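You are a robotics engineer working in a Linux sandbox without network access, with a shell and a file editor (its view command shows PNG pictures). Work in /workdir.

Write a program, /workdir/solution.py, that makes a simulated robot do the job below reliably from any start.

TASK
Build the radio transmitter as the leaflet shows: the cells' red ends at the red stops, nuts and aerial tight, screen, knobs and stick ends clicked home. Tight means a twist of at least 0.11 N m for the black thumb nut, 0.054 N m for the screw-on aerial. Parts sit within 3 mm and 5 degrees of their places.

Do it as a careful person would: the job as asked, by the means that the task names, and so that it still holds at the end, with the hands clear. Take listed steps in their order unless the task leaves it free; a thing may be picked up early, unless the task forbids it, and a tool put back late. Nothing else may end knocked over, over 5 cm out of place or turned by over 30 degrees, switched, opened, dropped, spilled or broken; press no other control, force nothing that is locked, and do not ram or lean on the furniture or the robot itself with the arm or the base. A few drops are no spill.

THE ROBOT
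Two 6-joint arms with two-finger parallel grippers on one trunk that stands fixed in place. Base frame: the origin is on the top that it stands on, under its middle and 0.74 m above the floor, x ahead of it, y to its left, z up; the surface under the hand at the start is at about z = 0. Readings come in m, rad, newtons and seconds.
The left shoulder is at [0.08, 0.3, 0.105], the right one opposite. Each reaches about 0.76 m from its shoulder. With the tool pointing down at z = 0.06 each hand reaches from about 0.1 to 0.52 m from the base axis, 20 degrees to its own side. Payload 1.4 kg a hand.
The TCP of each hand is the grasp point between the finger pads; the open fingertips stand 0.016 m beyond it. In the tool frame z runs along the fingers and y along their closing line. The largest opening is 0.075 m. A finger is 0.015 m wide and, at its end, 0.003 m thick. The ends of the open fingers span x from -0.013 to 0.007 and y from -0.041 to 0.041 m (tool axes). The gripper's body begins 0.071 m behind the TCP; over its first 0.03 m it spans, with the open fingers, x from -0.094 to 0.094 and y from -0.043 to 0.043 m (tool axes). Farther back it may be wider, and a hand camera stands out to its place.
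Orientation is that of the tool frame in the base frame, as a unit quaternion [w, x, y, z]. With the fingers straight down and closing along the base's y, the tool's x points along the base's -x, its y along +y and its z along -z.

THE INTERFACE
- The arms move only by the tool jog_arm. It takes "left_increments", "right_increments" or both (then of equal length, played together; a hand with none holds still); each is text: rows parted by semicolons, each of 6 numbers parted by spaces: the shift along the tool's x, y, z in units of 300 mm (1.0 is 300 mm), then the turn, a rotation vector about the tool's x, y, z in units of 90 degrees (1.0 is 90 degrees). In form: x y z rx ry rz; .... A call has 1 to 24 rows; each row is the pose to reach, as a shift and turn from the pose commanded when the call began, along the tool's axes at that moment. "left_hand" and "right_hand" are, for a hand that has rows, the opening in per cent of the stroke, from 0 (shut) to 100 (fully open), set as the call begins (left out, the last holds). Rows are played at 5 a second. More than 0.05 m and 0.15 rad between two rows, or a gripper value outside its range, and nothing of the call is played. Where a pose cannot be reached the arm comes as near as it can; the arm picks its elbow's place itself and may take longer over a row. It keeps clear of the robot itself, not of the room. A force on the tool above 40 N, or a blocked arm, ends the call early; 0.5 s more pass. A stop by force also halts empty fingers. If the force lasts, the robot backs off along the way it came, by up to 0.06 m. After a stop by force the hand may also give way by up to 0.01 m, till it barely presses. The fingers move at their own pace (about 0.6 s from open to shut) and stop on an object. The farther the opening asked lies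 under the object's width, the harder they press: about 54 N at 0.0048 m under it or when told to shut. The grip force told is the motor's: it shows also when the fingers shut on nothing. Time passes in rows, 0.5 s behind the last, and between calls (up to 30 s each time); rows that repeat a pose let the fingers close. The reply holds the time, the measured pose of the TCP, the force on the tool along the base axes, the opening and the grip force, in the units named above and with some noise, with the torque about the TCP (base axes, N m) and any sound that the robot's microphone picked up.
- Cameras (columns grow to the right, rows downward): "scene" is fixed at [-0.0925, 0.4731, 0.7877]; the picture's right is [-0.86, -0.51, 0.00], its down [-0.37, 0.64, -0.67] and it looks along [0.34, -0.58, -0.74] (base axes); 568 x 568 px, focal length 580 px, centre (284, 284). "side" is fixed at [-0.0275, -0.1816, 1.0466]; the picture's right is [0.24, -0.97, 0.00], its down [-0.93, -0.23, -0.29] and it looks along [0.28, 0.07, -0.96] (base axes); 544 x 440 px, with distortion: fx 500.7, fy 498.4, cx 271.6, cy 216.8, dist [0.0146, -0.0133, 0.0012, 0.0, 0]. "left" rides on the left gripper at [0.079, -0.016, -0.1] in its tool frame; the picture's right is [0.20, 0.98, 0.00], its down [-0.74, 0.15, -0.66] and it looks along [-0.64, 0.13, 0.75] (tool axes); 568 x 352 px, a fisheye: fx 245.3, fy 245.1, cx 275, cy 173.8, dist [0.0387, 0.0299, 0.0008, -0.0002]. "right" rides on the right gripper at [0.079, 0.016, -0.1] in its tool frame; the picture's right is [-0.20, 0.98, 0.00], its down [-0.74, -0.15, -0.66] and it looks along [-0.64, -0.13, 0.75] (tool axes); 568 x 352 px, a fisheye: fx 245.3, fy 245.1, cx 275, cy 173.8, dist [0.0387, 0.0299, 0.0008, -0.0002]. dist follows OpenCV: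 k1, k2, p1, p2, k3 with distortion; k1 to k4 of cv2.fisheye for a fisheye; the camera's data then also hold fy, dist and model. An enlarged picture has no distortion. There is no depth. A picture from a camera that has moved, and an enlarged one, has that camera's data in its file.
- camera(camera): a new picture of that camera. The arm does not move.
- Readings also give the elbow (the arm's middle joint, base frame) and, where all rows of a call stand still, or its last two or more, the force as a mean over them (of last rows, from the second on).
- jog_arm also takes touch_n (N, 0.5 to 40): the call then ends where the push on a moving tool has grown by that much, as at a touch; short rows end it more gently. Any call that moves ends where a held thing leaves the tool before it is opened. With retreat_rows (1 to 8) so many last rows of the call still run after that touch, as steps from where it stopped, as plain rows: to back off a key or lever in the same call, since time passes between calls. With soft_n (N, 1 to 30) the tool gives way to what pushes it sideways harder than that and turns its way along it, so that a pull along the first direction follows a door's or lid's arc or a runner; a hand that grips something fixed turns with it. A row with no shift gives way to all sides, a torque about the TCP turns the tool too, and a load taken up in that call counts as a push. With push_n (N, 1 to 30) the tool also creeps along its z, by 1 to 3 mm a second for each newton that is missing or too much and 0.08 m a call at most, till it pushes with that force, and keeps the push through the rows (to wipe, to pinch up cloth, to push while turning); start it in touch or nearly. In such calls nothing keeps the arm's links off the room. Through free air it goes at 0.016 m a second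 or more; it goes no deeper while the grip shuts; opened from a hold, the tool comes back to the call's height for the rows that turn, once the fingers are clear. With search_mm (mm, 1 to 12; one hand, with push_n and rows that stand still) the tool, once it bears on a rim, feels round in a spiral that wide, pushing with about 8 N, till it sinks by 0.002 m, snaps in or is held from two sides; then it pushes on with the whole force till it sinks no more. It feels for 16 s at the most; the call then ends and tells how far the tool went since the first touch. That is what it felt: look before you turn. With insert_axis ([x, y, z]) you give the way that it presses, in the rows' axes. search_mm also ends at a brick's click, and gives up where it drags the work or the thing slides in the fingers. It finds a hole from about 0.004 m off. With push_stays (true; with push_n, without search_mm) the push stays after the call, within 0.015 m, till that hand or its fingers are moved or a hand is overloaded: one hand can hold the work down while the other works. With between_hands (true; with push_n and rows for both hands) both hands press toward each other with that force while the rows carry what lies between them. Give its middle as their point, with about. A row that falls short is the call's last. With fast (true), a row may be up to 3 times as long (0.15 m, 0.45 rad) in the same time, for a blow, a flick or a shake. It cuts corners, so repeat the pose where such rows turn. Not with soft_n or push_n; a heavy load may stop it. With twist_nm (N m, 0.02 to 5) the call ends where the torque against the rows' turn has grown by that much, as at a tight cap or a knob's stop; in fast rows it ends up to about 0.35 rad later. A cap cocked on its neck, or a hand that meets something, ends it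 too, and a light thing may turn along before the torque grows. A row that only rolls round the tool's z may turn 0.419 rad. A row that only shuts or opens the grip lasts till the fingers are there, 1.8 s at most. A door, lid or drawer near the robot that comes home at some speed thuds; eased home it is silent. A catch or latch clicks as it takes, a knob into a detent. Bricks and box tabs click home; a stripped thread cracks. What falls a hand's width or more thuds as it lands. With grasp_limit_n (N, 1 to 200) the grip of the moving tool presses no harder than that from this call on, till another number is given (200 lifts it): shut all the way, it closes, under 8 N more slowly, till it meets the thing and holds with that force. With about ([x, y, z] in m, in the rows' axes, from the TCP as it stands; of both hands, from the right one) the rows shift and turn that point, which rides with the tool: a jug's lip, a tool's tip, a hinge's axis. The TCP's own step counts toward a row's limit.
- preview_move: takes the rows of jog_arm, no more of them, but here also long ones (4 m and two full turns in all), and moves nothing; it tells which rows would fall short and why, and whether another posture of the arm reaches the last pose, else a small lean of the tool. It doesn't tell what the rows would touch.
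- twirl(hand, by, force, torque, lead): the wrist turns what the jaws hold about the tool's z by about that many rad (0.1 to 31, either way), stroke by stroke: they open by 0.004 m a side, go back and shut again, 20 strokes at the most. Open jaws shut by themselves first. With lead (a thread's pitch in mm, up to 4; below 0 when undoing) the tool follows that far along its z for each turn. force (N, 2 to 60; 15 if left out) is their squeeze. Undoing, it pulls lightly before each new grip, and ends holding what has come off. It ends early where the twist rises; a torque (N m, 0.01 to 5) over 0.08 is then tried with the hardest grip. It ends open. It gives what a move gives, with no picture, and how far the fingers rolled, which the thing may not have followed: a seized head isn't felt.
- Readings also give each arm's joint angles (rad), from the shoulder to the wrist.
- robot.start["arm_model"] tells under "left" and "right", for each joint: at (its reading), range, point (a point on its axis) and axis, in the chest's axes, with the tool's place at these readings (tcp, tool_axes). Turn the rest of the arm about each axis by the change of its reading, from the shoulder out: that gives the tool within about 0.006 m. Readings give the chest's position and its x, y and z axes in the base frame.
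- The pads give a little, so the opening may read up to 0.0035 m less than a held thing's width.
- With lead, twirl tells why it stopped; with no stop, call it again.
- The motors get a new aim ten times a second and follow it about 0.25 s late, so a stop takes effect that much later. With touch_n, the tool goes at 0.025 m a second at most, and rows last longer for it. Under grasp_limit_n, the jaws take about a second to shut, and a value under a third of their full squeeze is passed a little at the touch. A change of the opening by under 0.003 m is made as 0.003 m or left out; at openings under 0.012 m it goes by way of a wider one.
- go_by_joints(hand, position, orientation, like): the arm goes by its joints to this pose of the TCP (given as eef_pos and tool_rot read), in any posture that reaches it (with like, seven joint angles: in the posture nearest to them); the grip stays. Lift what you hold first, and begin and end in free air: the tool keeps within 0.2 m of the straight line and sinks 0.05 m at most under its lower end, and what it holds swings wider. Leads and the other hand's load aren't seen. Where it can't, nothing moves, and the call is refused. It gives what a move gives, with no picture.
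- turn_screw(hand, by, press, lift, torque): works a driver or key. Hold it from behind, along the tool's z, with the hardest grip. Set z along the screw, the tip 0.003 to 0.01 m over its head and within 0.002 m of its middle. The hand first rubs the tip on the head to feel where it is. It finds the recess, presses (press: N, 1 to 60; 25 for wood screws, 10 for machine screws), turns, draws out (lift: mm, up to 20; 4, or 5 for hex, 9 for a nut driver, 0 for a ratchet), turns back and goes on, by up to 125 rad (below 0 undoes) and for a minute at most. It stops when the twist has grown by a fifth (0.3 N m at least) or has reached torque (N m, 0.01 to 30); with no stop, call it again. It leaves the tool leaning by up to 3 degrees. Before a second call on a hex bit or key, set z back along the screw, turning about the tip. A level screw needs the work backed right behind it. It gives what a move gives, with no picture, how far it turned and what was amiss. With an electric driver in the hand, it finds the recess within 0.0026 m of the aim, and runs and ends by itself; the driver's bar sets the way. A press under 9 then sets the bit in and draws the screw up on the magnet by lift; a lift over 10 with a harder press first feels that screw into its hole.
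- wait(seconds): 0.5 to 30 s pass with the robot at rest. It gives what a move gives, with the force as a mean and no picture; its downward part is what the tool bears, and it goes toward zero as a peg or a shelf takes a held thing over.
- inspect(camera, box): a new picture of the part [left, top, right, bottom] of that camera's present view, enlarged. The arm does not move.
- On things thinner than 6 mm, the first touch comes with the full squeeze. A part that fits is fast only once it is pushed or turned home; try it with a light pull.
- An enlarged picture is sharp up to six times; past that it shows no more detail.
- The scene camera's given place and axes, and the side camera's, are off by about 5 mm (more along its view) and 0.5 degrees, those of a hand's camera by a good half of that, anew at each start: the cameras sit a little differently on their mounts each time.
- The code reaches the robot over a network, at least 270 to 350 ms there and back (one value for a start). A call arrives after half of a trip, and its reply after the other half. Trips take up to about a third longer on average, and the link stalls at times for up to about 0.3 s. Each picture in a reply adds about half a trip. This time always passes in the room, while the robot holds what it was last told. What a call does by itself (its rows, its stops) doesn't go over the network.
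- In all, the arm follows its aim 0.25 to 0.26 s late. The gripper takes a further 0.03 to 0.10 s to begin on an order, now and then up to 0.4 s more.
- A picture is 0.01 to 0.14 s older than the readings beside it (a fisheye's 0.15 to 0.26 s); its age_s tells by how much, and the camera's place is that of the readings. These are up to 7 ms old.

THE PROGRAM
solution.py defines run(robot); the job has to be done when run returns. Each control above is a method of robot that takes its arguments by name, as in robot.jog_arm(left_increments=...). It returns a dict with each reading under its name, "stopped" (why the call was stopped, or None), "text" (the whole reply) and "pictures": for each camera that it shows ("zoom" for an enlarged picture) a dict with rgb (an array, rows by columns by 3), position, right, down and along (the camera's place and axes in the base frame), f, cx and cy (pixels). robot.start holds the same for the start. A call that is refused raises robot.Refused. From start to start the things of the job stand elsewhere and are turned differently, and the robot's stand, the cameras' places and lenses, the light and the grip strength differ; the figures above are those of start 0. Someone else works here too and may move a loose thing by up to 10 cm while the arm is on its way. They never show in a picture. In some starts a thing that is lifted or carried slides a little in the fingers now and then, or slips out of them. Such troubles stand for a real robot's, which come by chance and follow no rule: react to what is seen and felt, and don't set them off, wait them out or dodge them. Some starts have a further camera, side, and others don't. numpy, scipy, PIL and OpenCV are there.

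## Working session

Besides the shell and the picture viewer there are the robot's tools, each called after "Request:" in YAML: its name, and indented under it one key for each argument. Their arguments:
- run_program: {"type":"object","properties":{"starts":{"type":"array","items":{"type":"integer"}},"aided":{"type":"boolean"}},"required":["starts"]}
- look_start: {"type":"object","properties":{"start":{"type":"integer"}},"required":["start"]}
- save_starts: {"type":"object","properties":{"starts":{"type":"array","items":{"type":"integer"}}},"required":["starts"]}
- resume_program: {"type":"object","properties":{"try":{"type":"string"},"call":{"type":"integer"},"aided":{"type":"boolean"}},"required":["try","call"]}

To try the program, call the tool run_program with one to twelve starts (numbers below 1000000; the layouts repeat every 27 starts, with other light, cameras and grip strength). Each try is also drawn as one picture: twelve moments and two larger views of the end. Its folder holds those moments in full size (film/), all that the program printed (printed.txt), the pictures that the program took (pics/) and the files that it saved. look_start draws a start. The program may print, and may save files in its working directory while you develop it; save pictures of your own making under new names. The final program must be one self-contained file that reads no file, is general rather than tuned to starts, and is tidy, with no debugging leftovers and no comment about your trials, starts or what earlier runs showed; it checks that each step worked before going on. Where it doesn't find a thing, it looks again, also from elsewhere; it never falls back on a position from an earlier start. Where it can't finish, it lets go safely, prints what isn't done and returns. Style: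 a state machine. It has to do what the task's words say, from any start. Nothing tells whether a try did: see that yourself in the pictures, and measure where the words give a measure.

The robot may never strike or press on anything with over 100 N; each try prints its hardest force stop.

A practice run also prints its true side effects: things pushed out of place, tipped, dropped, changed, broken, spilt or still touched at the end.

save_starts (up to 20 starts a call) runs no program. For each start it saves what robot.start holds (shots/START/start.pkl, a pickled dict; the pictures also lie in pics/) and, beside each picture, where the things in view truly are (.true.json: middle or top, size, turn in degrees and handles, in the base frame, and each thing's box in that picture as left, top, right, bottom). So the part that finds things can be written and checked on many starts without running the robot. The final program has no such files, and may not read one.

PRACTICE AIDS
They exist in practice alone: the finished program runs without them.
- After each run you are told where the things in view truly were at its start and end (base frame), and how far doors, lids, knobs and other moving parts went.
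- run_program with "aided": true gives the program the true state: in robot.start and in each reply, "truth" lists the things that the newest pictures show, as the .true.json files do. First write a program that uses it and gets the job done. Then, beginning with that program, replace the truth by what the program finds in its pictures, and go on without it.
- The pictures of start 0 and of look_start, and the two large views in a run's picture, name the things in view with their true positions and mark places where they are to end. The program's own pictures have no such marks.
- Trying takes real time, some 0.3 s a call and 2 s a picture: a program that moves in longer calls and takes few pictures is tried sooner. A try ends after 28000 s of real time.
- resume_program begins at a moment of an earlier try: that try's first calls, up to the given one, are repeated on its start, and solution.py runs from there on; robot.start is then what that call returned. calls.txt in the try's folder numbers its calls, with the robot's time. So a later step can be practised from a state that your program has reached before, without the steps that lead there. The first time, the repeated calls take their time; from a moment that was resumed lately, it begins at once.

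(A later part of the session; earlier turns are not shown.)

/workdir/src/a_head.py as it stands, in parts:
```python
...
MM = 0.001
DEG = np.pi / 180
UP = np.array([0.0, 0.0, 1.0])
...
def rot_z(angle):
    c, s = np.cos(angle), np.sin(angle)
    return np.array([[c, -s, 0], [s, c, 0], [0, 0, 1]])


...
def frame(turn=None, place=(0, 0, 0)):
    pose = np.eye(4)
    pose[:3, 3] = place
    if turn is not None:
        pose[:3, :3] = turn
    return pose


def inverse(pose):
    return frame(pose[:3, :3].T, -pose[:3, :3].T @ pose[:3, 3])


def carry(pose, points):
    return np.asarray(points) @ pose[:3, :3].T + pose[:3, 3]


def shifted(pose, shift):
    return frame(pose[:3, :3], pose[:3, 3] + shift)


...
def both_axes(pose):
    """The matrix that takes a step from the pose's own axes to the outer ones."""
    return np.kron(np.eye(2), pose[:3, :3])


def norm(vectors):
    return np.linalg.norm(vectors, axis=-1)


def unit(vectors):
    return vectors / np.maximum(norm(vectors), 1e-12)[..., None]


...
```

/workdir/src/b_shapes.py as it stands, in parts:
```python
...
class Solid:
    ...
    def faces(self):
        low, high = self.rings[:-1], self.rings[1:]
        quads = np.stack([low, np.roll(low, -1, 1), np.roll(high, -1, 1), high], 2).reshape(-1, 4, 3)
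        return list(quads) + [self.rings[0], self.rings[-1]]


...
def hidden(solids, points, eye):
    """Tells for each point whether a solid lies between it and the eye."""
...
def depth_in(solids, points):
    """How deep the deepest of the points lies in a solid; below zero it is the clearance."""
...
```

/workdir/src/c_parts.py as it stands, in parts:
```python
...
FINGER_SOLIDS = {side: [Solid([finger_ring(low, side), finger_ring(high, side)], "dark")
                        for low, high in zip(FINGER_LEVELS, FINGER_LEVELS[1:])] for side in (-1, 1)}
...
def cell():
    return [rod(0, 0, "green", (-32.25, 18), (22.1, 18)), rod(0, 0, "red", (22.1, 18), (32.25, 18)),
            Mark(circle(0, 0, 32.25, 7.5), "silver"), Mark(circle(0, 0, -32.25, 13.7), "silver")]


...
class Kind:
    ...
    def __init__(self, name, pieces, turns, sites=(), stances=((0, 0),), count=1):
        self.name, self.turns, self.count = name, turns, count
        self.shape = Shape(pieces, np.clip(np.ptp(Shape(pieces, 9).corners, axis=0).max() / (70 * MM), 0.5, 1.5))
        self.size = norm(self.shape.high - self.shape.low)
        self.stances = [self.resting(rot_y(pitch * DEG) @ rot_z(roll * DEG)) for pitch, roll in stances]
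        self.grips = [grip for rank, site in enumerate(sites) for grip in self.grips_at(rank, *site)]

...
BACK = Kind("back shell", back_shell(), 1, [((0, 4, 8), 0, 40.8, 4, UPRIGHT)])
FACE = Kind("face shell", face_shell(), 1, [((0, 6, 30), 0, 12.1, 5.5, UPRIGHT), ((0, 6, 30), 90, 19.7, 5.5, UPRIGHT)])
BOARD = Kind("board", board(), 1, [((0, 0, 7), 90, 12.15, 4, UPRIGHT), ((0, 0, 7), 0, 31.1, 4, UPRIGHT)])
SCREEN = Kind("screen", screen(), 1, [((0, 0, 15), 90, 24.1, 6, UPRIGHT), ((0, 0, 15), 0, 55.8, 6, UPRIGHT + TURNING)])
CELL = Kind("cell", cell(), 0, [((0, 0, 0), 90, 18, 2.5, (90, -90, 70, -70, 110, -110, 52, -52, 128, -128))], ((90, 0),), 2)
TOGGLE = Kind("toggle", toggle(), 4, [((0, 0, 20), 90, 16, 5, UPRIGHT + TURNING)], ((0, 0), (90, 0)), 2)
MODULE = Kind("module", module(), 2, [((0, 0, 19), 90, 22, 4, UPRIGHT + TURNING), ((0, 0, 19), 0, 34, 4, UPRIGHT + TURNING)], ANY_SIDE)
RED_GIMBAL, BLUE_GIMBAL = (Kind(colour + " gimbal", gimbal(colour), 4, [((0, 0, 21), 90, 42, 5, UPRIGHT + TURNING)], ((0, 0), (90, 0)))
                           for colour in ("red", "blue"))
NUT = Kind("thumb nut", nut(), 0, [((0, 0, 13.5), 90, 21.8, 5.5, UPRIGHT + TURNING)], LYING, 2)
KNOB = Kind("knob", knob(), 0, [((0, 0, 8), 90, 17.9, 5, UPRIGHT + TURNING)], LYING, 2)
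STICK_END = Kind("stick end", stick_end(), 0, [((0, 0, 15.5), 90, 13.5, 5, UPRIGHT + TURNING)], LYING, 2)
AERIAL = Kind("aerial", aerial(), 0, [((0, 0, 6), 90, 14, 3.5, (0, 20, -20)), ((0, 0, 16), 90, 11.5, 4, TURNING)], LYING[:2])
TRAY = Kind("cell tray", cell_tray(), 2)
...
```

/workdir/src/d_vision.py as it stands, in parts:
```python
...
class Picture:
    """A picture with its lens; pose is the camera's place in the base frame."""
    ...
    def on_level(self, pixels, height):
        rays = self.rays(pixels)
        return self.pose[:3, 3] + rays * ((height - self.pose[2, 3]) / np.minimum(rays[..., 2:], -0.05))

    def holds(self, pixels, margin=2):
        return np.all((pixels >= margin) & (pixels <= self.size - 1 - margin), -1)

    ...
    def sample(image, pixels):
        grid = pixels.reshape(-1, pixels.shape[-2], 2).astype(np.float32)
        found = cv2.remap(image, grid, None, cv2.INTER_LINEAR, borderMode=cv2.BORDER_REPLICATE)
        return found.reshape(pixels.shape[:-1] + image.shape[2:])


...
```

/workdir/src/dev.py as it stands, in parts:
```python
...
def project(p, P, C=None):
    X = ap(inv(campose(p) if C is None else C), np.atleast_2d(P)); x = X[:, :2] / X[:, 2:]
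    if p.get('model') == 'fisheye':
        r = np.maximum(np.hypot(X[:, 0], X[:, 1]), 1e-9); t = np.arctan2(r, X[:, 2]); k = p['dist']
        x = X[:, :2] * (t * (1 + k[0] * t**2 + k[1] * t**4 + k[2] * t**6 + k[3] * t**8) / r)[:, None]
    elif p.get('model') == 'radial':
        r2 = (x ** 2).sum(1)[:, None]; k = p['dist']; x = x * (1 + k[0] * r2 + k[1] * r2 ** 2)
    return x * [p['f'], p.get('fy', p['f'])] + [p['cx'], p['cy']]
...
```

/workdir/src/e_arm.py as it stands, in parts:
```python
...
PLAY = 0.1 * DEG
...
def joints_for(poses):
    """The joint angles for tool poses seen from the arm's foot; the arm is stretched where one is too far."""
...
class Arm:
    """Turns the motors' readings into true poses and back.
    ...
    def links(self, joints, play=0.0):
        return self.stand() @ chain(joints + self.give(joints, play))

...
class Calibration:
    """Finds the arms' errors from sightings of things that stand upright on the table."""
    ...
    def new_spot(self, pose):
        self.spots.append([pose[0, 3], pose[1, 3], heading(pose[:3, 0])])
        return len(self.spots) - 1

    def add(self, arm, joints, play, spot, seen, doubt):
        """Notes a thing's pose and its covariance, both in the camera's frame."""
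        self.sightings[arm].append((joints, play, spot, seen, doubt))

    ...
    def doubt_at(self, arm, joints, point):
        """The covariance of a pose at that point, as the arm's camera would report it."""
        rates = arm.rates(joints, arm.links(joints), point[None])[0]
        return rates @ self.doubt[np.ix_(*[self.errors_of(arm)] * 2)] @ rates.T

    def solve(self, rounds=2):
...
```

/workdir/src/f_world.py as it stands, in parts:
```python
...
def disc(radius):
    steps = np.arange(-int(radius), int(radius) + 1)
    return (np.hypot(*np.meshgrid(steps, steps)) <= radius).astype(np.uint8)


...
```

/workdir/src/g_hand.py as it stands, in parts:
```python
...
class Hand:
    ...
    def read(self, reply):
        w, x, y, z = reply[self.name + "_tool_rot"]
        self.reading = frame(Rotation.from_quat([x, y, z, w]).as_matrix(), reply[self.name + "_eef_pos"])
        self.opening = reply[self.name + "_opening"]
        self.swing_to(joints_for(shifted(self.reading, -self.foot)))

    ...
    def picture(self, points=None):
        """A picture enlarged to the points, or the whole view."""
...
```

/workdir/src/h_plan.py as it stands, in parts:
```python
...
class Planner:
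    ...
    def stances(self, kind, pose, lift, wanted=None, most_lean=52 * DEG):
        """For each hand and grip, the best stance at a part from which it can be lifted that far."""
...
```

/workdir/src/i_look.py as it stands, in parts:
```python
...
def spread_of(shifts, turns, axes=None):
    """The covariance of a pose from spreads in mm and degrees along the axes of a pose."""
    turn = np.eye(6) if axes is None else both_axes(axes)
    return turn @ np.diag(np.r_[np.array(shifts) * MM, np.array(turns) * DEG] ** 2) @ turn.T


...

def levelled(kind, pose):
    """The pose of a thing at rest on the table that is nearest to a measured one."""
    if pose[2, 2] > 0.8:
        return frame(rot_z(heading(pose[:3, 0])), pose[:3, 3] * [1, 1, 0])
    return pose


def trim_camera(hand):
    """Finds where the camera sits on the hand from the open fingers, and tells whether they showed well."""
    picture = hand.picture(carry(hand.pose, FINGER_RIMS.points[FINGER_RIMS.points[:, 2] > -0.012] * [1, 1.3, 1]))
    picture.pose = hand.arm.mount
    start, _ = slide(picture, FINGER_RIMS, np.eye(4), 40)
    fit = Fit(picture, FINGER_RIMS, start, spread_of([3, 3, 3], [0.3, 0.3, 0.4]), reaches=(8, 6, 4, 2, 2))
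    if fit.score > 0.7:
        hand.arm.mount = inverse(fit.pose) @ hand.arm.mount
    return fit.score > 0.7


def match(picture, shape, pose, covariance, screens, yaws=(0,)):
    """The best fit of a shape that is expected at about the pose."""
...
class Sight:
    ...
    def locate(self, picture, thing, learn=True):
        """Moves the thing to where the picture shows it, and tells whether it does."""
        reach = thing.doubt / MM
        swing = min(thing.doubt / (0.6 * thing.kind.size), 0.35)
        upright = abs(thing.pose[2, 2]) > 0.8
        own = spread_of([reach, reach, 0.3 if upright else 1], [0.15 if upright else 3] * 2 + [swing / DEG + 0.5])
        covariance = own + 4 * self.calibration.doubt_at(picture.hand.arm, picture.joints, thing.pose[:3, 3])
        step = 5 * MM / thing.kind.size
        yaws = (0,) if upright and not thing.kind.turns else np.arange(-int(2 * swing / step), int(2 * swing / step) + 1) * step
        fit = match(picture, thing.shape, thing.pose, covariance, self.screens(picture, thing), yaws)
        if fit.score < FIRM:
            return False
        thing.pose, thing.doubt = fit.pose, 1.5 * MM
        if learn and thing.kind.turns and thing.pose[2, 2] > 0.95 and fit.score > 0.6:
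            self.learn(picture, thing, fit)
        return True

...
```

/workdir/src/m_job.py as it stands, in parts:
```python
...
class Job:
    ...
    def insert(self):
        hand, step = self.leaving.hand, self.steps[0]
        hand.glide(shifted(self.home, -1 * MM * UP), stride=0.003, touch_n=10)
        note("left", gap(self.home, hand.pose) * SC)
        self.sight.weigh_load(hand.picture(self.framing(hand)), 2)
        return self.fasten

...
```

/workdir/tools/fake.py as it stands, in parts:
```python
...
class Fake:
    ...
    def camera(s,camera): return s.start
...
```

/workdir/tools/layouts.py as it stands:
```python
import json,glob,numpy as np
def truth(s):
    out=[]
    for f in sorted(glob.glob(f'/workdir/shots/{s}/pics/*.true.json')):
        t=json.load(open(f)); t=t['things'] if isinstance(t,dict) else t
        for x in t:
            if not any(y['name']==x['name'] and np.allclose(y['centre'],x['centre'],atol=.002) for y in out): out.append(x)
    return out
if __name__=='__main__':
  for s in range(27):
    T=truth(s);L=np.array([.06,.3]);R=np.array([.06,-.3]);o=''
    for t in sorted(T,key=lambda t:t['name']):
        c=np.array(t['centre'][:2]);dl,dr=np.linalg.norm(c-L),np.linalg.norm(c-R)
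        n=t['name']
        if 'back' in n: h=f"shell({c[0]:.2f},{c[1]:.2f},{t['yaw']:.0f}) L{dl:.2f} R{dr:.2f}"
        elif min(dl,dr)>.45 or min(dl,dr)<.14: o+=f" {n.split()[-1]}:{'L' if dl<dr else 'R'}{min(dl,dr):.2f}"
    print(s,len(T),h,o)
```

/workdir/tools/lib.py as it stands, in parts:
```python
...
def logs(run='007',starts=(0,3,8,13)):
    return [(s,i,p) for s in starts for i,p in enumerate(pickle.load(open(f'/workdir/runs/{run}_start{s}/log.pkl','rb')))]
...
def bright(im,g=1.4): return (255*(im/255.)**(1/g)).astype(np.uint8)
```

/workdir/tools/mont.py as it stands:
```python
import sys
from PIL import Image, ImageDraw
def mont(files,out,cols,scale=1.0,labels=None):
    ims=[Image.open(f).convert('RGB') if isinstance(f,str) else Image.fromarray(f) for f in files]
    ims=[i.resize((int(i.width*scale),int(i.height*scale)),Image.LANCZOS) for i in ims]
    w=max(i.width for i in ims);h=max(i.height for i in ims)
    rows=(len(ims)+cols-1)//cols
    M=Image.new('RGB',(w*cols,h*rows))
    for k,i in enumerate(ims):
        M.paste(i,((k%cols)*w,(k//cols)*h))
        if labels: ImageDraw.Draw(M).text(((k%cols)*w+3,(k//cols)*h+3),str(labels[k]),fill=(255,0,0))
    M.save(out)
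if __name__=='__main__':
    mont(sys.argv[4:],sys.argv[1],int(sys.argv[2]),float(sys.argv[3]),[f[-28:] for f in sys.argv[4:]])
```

```bash
cd /workdir; export OMP_NUM_THREADS=1 OPENBLAS_NUM_THREADS=1; python - <<'E'
s=open('/workdir/src/b_shapes.py').read()
s+='''
    def skin(self, count):
        """About that many points spread over the outer faces, with their normals and colours."""
        chance = np.random.default_rng(0)
        fans = [(face.mean(0), first, second, normal, solid.colour) for solid in self.solids
                for face, normal in zip(solid.faces(), solid.normals) for first, second in zip(face, np.roll(face, -1, 0))]
        hubs, firsts, seconds, normals, colours = map(np.array, zip(*fans))
        areas = np.cumsum(norm(np.cross(firsts - hubs, seconds - hubs)))
        drawn = np.searchsorted(areas, (np.arange(count) + 0.5) * areas[-1] / count)
        out, along = 0.92 * chance.random((count, 1)) ** 0.5, chance.random((count, 1))
        points = hubs[drawn] + out * (along * firsts[drawn] + (1 - along) * seconds[drawn] - hubs[drawn])
        normals, colours = normals[drawn], colours[drawn].astype(object)
        for mark in self.pieces:
            if isinstance(mark, Mark) and mark.colour:
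                sides = np.cross(np.roll(mark.outline, -1, 0) - mark.outline, points[:, None] - mark.outline)[..., 2]
                colours[(sides > 0).all(1) & (np.abs(points[:, 2] - mark.outline[0, 2]) < 0.01 * MM)] = mark.colour
        outer = np.array([depth_in(self.solids, point[None]) < 0 for point in points + 0.3 * MM * normals])
        return points[outer], normals[outer], colours[outer]
'''
open('/workdir/src/b_shapes.py','w').write(s)
E
cat > /tmp/g.py <<'E'
import sys; sys.path.insert(0,'/workdir/tools')
from lib import *
import matplotlib
E
python /tmp/g.py; cat > /tmp/g.py <<'E'
import sys; sys.path.insert(0,'/workdir/tools')
from lib import *
from layouts import truth
# median table colour per start and camera
for s in range(0,27,2):
    S=pickle.load(open(f'/workdir/shots/{s}/start.pkl','rb'));o=''
    for c,d in S['pictures'].items():
        pic=Picture(d);X,Y=np.meshgrid(np.arange(.1,.47,.01),np.arange(-.4,.55,.01));px=pic.project(np.stack([X,Y,0*X],-1));ok=pic.holds(px)
        v=pic.sample(pic.rgb,px)[ok].astype(float);v=v[(v[:,2]>v[:,0]*1.15)&(v[:,2]>50)]
        o+=f' {c} {np.median(v,0).astype(int)}'
    print(s,o)
T=[bright(p['rgb'],1.0) for s,i,p in logs() if p['tag']=='tile']
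print(len(T));mont(T[1::5][:12],'/workdir/view/a.png',4,.72)
E
python /tmp/g.py
```

```text
0  scene [ 74 107 123] right [ 88 109 118] left [135 180 205] side [108 146 165]
2  scene [ 92 131 146] right [ 76 104 114] left [112 151 163] side [ 88 121 130]
4  scene [ 69 100 118] right [ 75 103 117] left [ 87 128 143] side [ 78 111 133]
6  scene [ 69 107 133] right [ 62  88 104] left [ 82 118 137] side [ 89 120 135]
8  scene [ 96 124 136] right [ 85 108 119] left [ 83 116 133] side [103 136 151]
10  scene [ 76 107 122] right [ 69  96 112] left [ 88 122 133] side [ 70 100 116]
12  scene [109 138 147] right [ 96 128 143] left [ 97 125 138] side [ 99 134 151]
14  scene [ 66  97 126] right [ 69  96 125] left [ 75 111 139] side [ 64  96 127]
16  scene [ 92 126 143] right [ 89 122 148] left [100 138 159] side [ 91 130 154]
18  scene [ 93 129 141] right [ 82 112 129] left [107 150 174] side [ 90 123 138]
20  scene [ 95 132 142] right [ 81 116 129] left [117 153 162] side [116 145 154]
22  scene [ 78 113 131] right [ 70 101 123] left [ 71 111 134] side [ 81 113 131]
24  scene [ 79 112 130] right [ 71  99 119] left [ 87 119 135] side [ 83 117 138]
26  scene [ 75 112 131] right [ 80 107 124] left [ 88 122 141] side [ 80 114 129]
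66Traceback (most recent call last):
  File "/tmp/g.py", line 3, in <module>
    import matplotlib
ModuleNotFoundError: No module named 'matplotlib'
```

View /workdir/view/a.png

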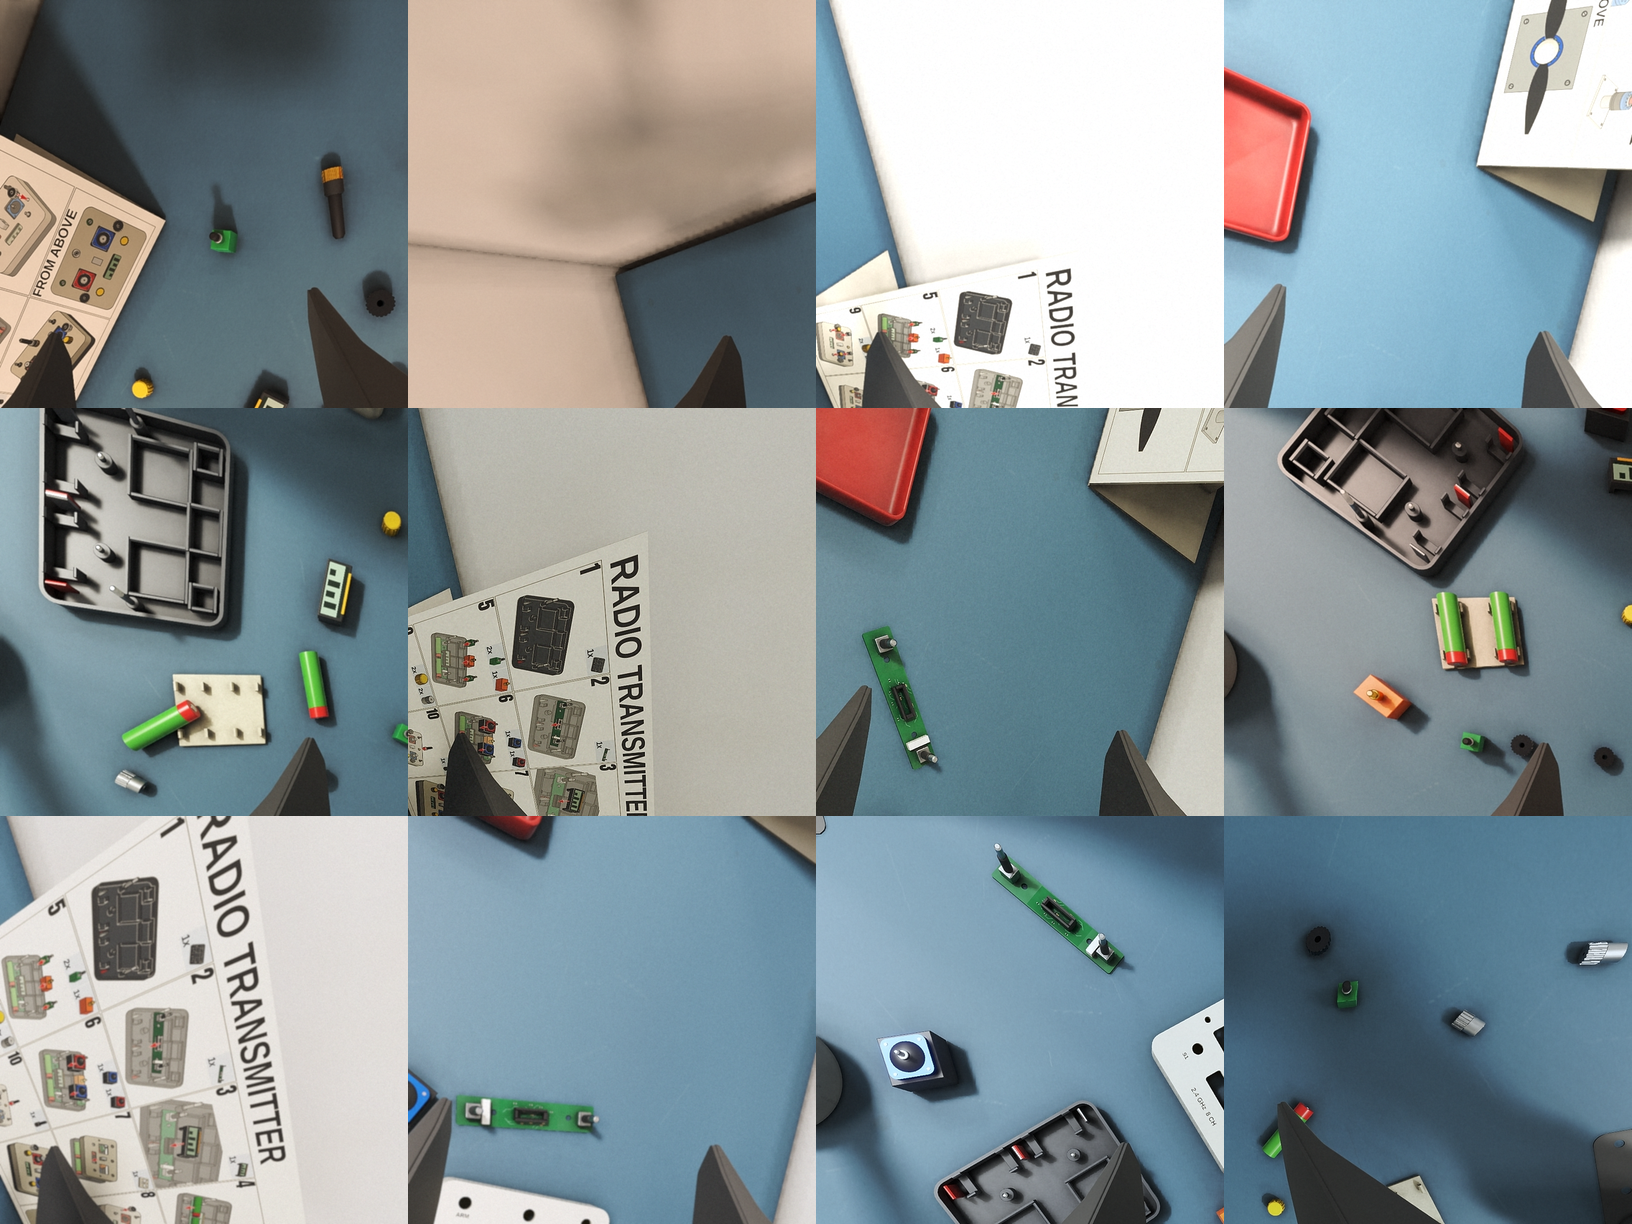

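```bash
cd /workdir; export OMP_NUM_THREADS=1 OPENBLAS_NUM_THREADS=1; cat > src/j_find.py <<'E'


# ---------------------------------------------------------------- finding things by their colours and edges

TONES = ("robot", "table", "red", "orange", "yellow", "green", "blue", "dark", "grey", "light")
PASSES_FOR = {
    "table": {"table": 1, "dark": 0.3, "grey": 0.4, "blue": 0.3},
    "red": {"red": 1, "orange": 0.3, "light": 0.3, "dark": 0.2},
    "orange": {"orange": 1, "red": 0.6, "yellow": 0.6},
    "yellow": {"yellow": 1, "orange": 0.6},
    "gold": {"yellow": 1, "orange": 1, "dark": 0.4, "grey": 0.4, "light": 0.5},
    "green": {"green": 1, "dark": 0.3, "light": 0.2, "grey": 0.2},
    "blue": {"blue": 1, "table": 0.6, "light": 0.5, "grey": 0.4},
    "dark": {"dark": 1, "grey": 0.7, "light": 0.2, "table": 0.15},
    "silver": {"light": 1, "grey": 1, "dark": 0.6, "table": 0.3},
    "white": {"light": 1, "grey": 0.7, "dark": 0.15, "table": 0.1}}
WORTH = {colour: np.array([0.5] + [tones.get(tone, 0) for tone in TONES[1:]], np.float32) for colour, tones in PASSES_FOR.items()}

# For each kind: the colour that gives it away, the tones of that colour, and the least and most mm2 of them.
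TELLTALES = {
    BACK: ("dark", ("dark", "grey"), 9000, 45000), FACE: ("white", ("light", "grey"), 8000, 45000),
    BOARD: ("green", ("green",), 500, 5000), RED_GIMBAL: ("red", ("red",), 150, 1800),
    BLUE_GIMBAL: ("dark", ("dark",), 250, 6000), MODULE: ("orange", ("orange", "red", "yellow"), 350, 2500),
    CELL: ("green", ("green",), 250, 2600), SCREEN: ("orange", ("orange", "yellow"), 20, 500),
    TOGGLE: ("green", ("green",), 70, 1200), KNOB: ("yellow", ("yellow", "orange"), 100, 700),
    AERIAL: ("gold", ("orange", "yellow"), 25, 350), TRAY: ("white", ("light",), 700, 7000),
    NUT: ("dark", ("dark",), 130, 1600), STICK_END: ("silver", ("light", "grey"), 50, 700)}


def opened(mask, radius):
    return cv2.morphologyEx(mask.astype(np.uint8), cv2.MORPH_OPEN, disc(max(radius, 1))) > 0


def tones_of(picture):
    """The number in TONES of each pixel."""
    if hasattr(picture, "labels"):
        return picture.labels
    rgb = cv2.GaussianBlur(picture.rgb.astype(np.float32), (0, 0), 1.0) + 2
    hue, saturation, value = np.moveaxis(cv2.cvtColor(rgb, cv2.COLOR_RGB2HSV), 2, 0)
    soft = cv2.GaussianBlur(picture.tones, (0, 0), 1.0)
    slope = np.sqrt(sum((cv2.Sobel(soft, cv2.CV_32F, *order, scale=1 / 8) ** 2).mean(2) for order in ((1, 0), (0, 1))))
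    warmth = rgb[..., 0] / rgb[..., 2]
    bluish = (warmth < 0.8) & (hue > 180) & (hue < 230)
    count, patches = cv2.connectedComponents(((slope < 0.02) & ((warmth < 0.94) | (value < 70))).astype(np.uint8), connectivity=4)
    sizes = np.bincount(patches.ravel(), minlength=count)
    blue_patches = (np.bincount(patches.ravel(), bluish.ravel(), count) > 0.3 * sizes) & (np.arange(count) > 0)
    table = blue_patches[patches] & ((warmth < 0.88) | (slope < 0.012))
    table |= bluish & (warmth < 0.74)
    around = cv2.blur((value * table).astype(np.float32), (61, 61)) + 0.02 * (np.median(value[table]) if table.any() else 120)
    brightness = value * (cv2.blur(table.astype(np.float32), (61, 61)) + 0.02) / around
    labels = np.select([brightness < 0.72, brightness < 1.15], [TONES.index("dark"), TONES.index("grey")], TONES.index("light"))
    labels[table] = TONES.index("table")
    vivid = (saturation > 0.42) & (saturation * value > 24)
    for tone, low, high in (("red", 335, 361), ("red", 0, 12), ("orange", 12, 38), ("yellow", 38, 68), ("green", 68, 172)):
        labels[vivid & (hue >= low) & (hue < high)] = TONES.index(tone)
    labels[(saturation > 0.66) & (hue > 203) & (hue < 250) & (brightness > 0.8)] = TONES.index("blue")
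    picture.labels = labels.astype(np.uint8)
    for solids, place in picture.fingers:
        blot(picture, picture.labels, solids, place, 3, 0)
    rays = picture.rays(np.stack(np.meshgrid(*(np.arange(2, size, 4) for size in picture.size)), 2))
    towards = picture.bones - picture.pose[:3, 3]
    near = (rays @ towards.T > np.sqrt(np.maximum(norm(towards) ** 2 - 0.055 ** 2, 0))).any(2)
    picture.labels[cv2.resize(near.astype(np.uint8), tuple(picture.size), interpolation=cv2.INTER_NEAREST) > 0] = 0
    return picture.labels


def blot(picture, image, solids, place, margin, value):
    """Paints over solids in an image of the picture's size, and margin pixels round them."""
    for solid in solids:
        corners = carry(place, solid.corners)
        if (unit(corners - picture.pose[:3, 3]) @ picture.pose[:3, 2]).min() > 0.2:
            hull = cv2.convexHull(np.rint(picture.project(corners)).astype(np.int32))
            cv2.fillConvexPoly(image, hull, value)
            cv2.polylines(image, [hull], True, value, 2 * margin + 1)


def skin_in(picture, kind, pose):
    """The pixels and colours of the skin points of a kind that face the camera, with a ring of table round them."""
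    points, normals, colours = kind.skin
    eye = carry(inverse(pose), picture.pose[:3, 3])
    shown = np.flatnonzero((normals * unit(eye - points)).sum(1) > 0.2)
    shown = shown[~hidden(kind.shape.solids, points[shown], eye)]
    hull = cv2.convexHull(picture.project(carry(pose, kind.shape.corners)).astype(np.float32))[:, 0]
    angles = np.arange(24) * np.pi / 12
    outward = np.c_[np.cos(angles), np.sin(angles)]
    ring = hull[(hull @ outward.T).argmax(0)] + outward * 4 * MM * picture.focal[0] / norm(eye)
    return np.vstack([picture.project(carry(pose, points[shown])), ring]), np.r_[colours[shown], ["table"] * len(ring)]


def likeness(picture, pixels, colours, reach=0):
    """How well the colours at the pixels agree with the expected ones, for each shift up to reach."""
    shifts = np.arange(-reach, reach + 1, max(reach // 7, 1))
    u, v = np.rint(pixels).astype(int).T
    labels = np.pad(tones_of(picture), 1)
    seen = labels[np.clip(v[:, None, None] + shifts[:, None] + 1, 0, len(labels) - 1),
                  np.clip(u[:, None, None] + shifts + 1, 0, labels.shape[1] - 1)]
    total, weights = 0, 0
    for colour in set(colours):
        own = colours == colour
        weight = own.sum() ** 0.5
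        total, weights = total + weight * WORTH[colour][seen[own]].mean(0), weights + weight
    return total / weights, shifts


def patches_of(picture, kind, known):
    """The middle pixels of the patches of colour that could belong to a thing of that kind."""
    _, tones, least, most = TELLTALES[kind]
    mask = np.isin(tones_of(picture), [TONES.index(tone) for tone in tones]).astype(np.uint8)
    scale = picture.focal[0] / picture.pose[2, 3] * MM
    for thing in known:
        if thing.kind is not TRAY or kind is STICK_END:
            blot(picture, mask, thing.shape.solids, thing.pose, int(2 * scale), 0)
    if kind.size > 0.2:
        mask = cv2.morphologyEx(mask, cv2.MORPH_CLOSE, disc(3 * scale))
    mask = opened(mask, scale * min(least ** 0.5 / 6, 9)).astype(np.uint8)
    _, _, boxes, middles = cv2.connectedComponentsWithStats(mask)
    for box, middle in zip(boxes[1:], middles[1:]):
        area = box[4] * (norm(picture.on_level(middle, 0.01) - picture.pose[:3, 3]) / picture.focal[0] / MM) ** 2
        if least < area < most and on_bench(picture.on_level(middle, 0.01)):
            yield middle


def on_bench(point):
    """Whether a point is on the part of the table that the arms serve."""
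    feet = norm(np.abs(point[:2]) - [0.06, 0.3])
    return point[0] > -0.03 and 0.05 < feet < 0.6 and norm(point[:2]) > 0.06


def rests_of(kind, toppled):
    """The poses over the origin in which a thing of that kind may be met."""
    for rest in kind.stances if toppled or kind in (STICK_END, AERIAL) else kind.stances[:1]:
        period = (kind.turns or 360) if abs(rest[2, 2]) > 0.7 else 1
        for yaw in np.arange(0, 360 / period, np.clip(0.9 / kind.size, 5, 20)):
            yield frame(rot_z(yaw * DEG), (2 * MM if kind is CELL else 0) * UP) @ rest


def recognise(picture, kind, pixel, known, sway, toppled=False):
    """The best (merit, pose) of a thing of that kind whose telltale colour is at the pixel."""
    place, guesses = picture.on_level(pixel, 0.01) * [1, 1, 0], []
    reach = int((4 * MM + 0.1 * kind.size) * picture.focal[0] / norm(place - picture.pose[:3, 3]))
    for rest in rests_of(kind, toppled):
        pose = shifted(rest, place)
        pixels, colours = skin_in(picture, kind, pose)
        telltale = pixels[colours == TELLTALES[kind][0]]
        if len(telltale):
            move = pixel - telltale.mean(0)
            worth, shifts = likeness(picture, pixels + move, colours, reach)
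            move = move + shifts[list(np.unravel_index(worth.argmax(), worth.shape))][::-1]
            middle = carry(pose, kind.shape.middle)
            guesses.append((worth.max(), shifted(pose, picture.on_level(picture.project(middle) + move, middle[2]) - middle)))
    guesses.sort(key=lambda guess: -guess[0])
    screens = picture.fingers + [(thing.shape.solids, thing.pose) for thing in known if norm(thing.middle - place) < 0.12]
    best = 0.0, None
    for worth, pose in guesses[:8 if kind.size > 0.2 else 4]:
        if worth > max(0.55, guesses[0][0] - 0.12):
            fit = match(picture, kind.shape, pose, resting_spread(kind, pose, 4 * MM, 6 * DEG) + sway, screens)
            best = max(best, (merit(picture, kind, fit), fit.pose), key=lambda pair: pair[0])
    return best


def merit(picture, kind, fit):
    """How sure it is, from 0 to 1, that a fit has met a thing of that kind."""
    return float(fit.score + 2 * likeness(picture, *skin_in(picture, kind, fit.pose))[0].max()) / 3
E
python - <<'E'
s=open('/workdir/src/i_look.py').read()
a=s.index('def levelled');b=s.index('def trim_camera')
s=s[:a]+'''def resting_spread(kind, pose, shift, swing):
    """The covariance of a thing that rests on the table, or on the tray if it is a cell."""
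    height, tilt = (3, 8) if kind is CELL else (0.3, 0.15) if abs(pose[2, 2]) > 0.9 else (0.7, 2.5)
    return spread_of([shift / MM, shift / MM, height], [tilt, tilt, swing / DEG])


'''+s[b:]
a=s.index('        reach = thing.doubt / MM');b=s.index('        step = 5 * MM')
s=s[:a]+'''        swing = min(thing.doubt / (0.6 * thing.kind.size), 0.35)
        upright = abs(thing.pose[2, 2]) > 0.9
        covariance = (resting_spread(thing.kind, thing.pose, thing.doubt, swing)
                      + 4 * self.calibration.doubt_at(picture.hand.arm, picture.joints, thing.pose[:3, 3]))
'''+s[b:]
open('/workdir/src/i_look.py','w').write(s)
s=open('/workdir/src/c_parts.py').read()
s=s.replace("        self.stances = [self.rest","        self.skin = self.shape.skin(500 if self.size > 0.1 else 260)\n        self.stances = [self.rest")
open('/workdir/src/c_parts.py','w').write(s)
E
cat > tools/tiles.py <<'E'
from lib import *
sys.path.insert(0,'/workdir/src'); import dev, os
SC=np.array([1e3,1e3,1e3,57.3,57.3,57.3])
def rd(r,h): qq=r[h+'_tool_rot'];return frame(Rotation.from_quat(qq[1:]+qq[:1]).as_matrix(),r[h+'_eef_pos'])
def arms_of(s):
    f=f'/workdir/view/arms{s}.pkl'
    arms={h:Arm(dev.BASE[h],dev.MOUNT[h]) for h in dev.BASE}
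    if not os.path.exists(f):
        O=pickle.load(open('/workdir/view/obs2.pkl','rb'));Arm.SPREAD[17:20]=.0025;cal=Calibration(list(arms.values()));ids={};prev={}
        for o in sorted([o for o in O if o['s']==s],key=lambda o:o['i']):
            h=o['cam'];q=joints_for(shifted(rd(o['reading'],h),-dev.BASE[h]));play=-PLAY*np.tanh((q[0]-prev.get(h,q[0]))/.02);prev[h]=q[0]
            if o['score']<.66 or o['n'] not in('back','face','board','gimbal','toggle','module'): continue
            key=(o['n'],str(o['tag']['centre']))
            if key not in ids: ids[key]=cal.new_spot(o['truth'])
            big=o['n'] in('back','face','board');ray=unit(o['pose'][:3,3]-o['campose'][:3,3])
            cov=np.linalg.inv(o['W']+1e-3*np.eye(6))*.5+np.diag(np.array([.2,.2,.2,*[.06 if big else .5]*3])/SC)**2;cov[:3,:3]+=np.outer(ray,ray)*(.0002 if big else .001)**2
            B=both_axes(o['campose']);cal.add(arms[h],q,play,ids[key],inverse(o['campose'])@o['pose'],B.T@cov@B)
        cal.solve(25);pickle.dump({h:a.errors for h,a in arms.items()},open(f,'wb'))
    for h,e in pickle.load(open(f,'rb')).items(): arms[h].errors=e
    return arms
def tiles(s,tags=('tile',)):
    arms=arms_of(s);out=[]
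    for _,i,p in logs(starts=(s,)):
        if p['tag'] in tags:
            pic=Picture(p);h=p['cam'];r=p['reading'];F={k:arms[k].links(joints_for(shifted(rd(r,k),-dev.BASE[k]))) for k in arms}
            pic.tool=F[h][6,0];pic.pose=pic.tool@arms[h].camera();pic.fingers=[(S,pic.tool@frame(None,[0,k*.0375,0])) for k,S in FINGER_SOLIDS.items()]
            pic.bones=np.vstack([np.linspace(F[k][1,0,:3,3]-[0,0,.05],F[k][2,0,:3,3],7) for k in arms]);out.append(pic)
    return out
PAL=np.array([(255,0,255),(60,110,140),(255,0,0),(255,130,0),(255,255,0),(0,220,0),(0,0,255),(0,0,0),(128,128,128),(255,255,255)],np.uint8)
if __name__=='__main__':
    T=[p for s in (0,3,8,13) for p in tiles(s)][1::5][:12]
    t0=time.time();mont([PAL[tones_of(p)] for p in T],'/workdir/view/a.png',4,.72);print(time.time()-t0)
E
cd tools; python tiles.py
```

```text
0.6590750217437744
```

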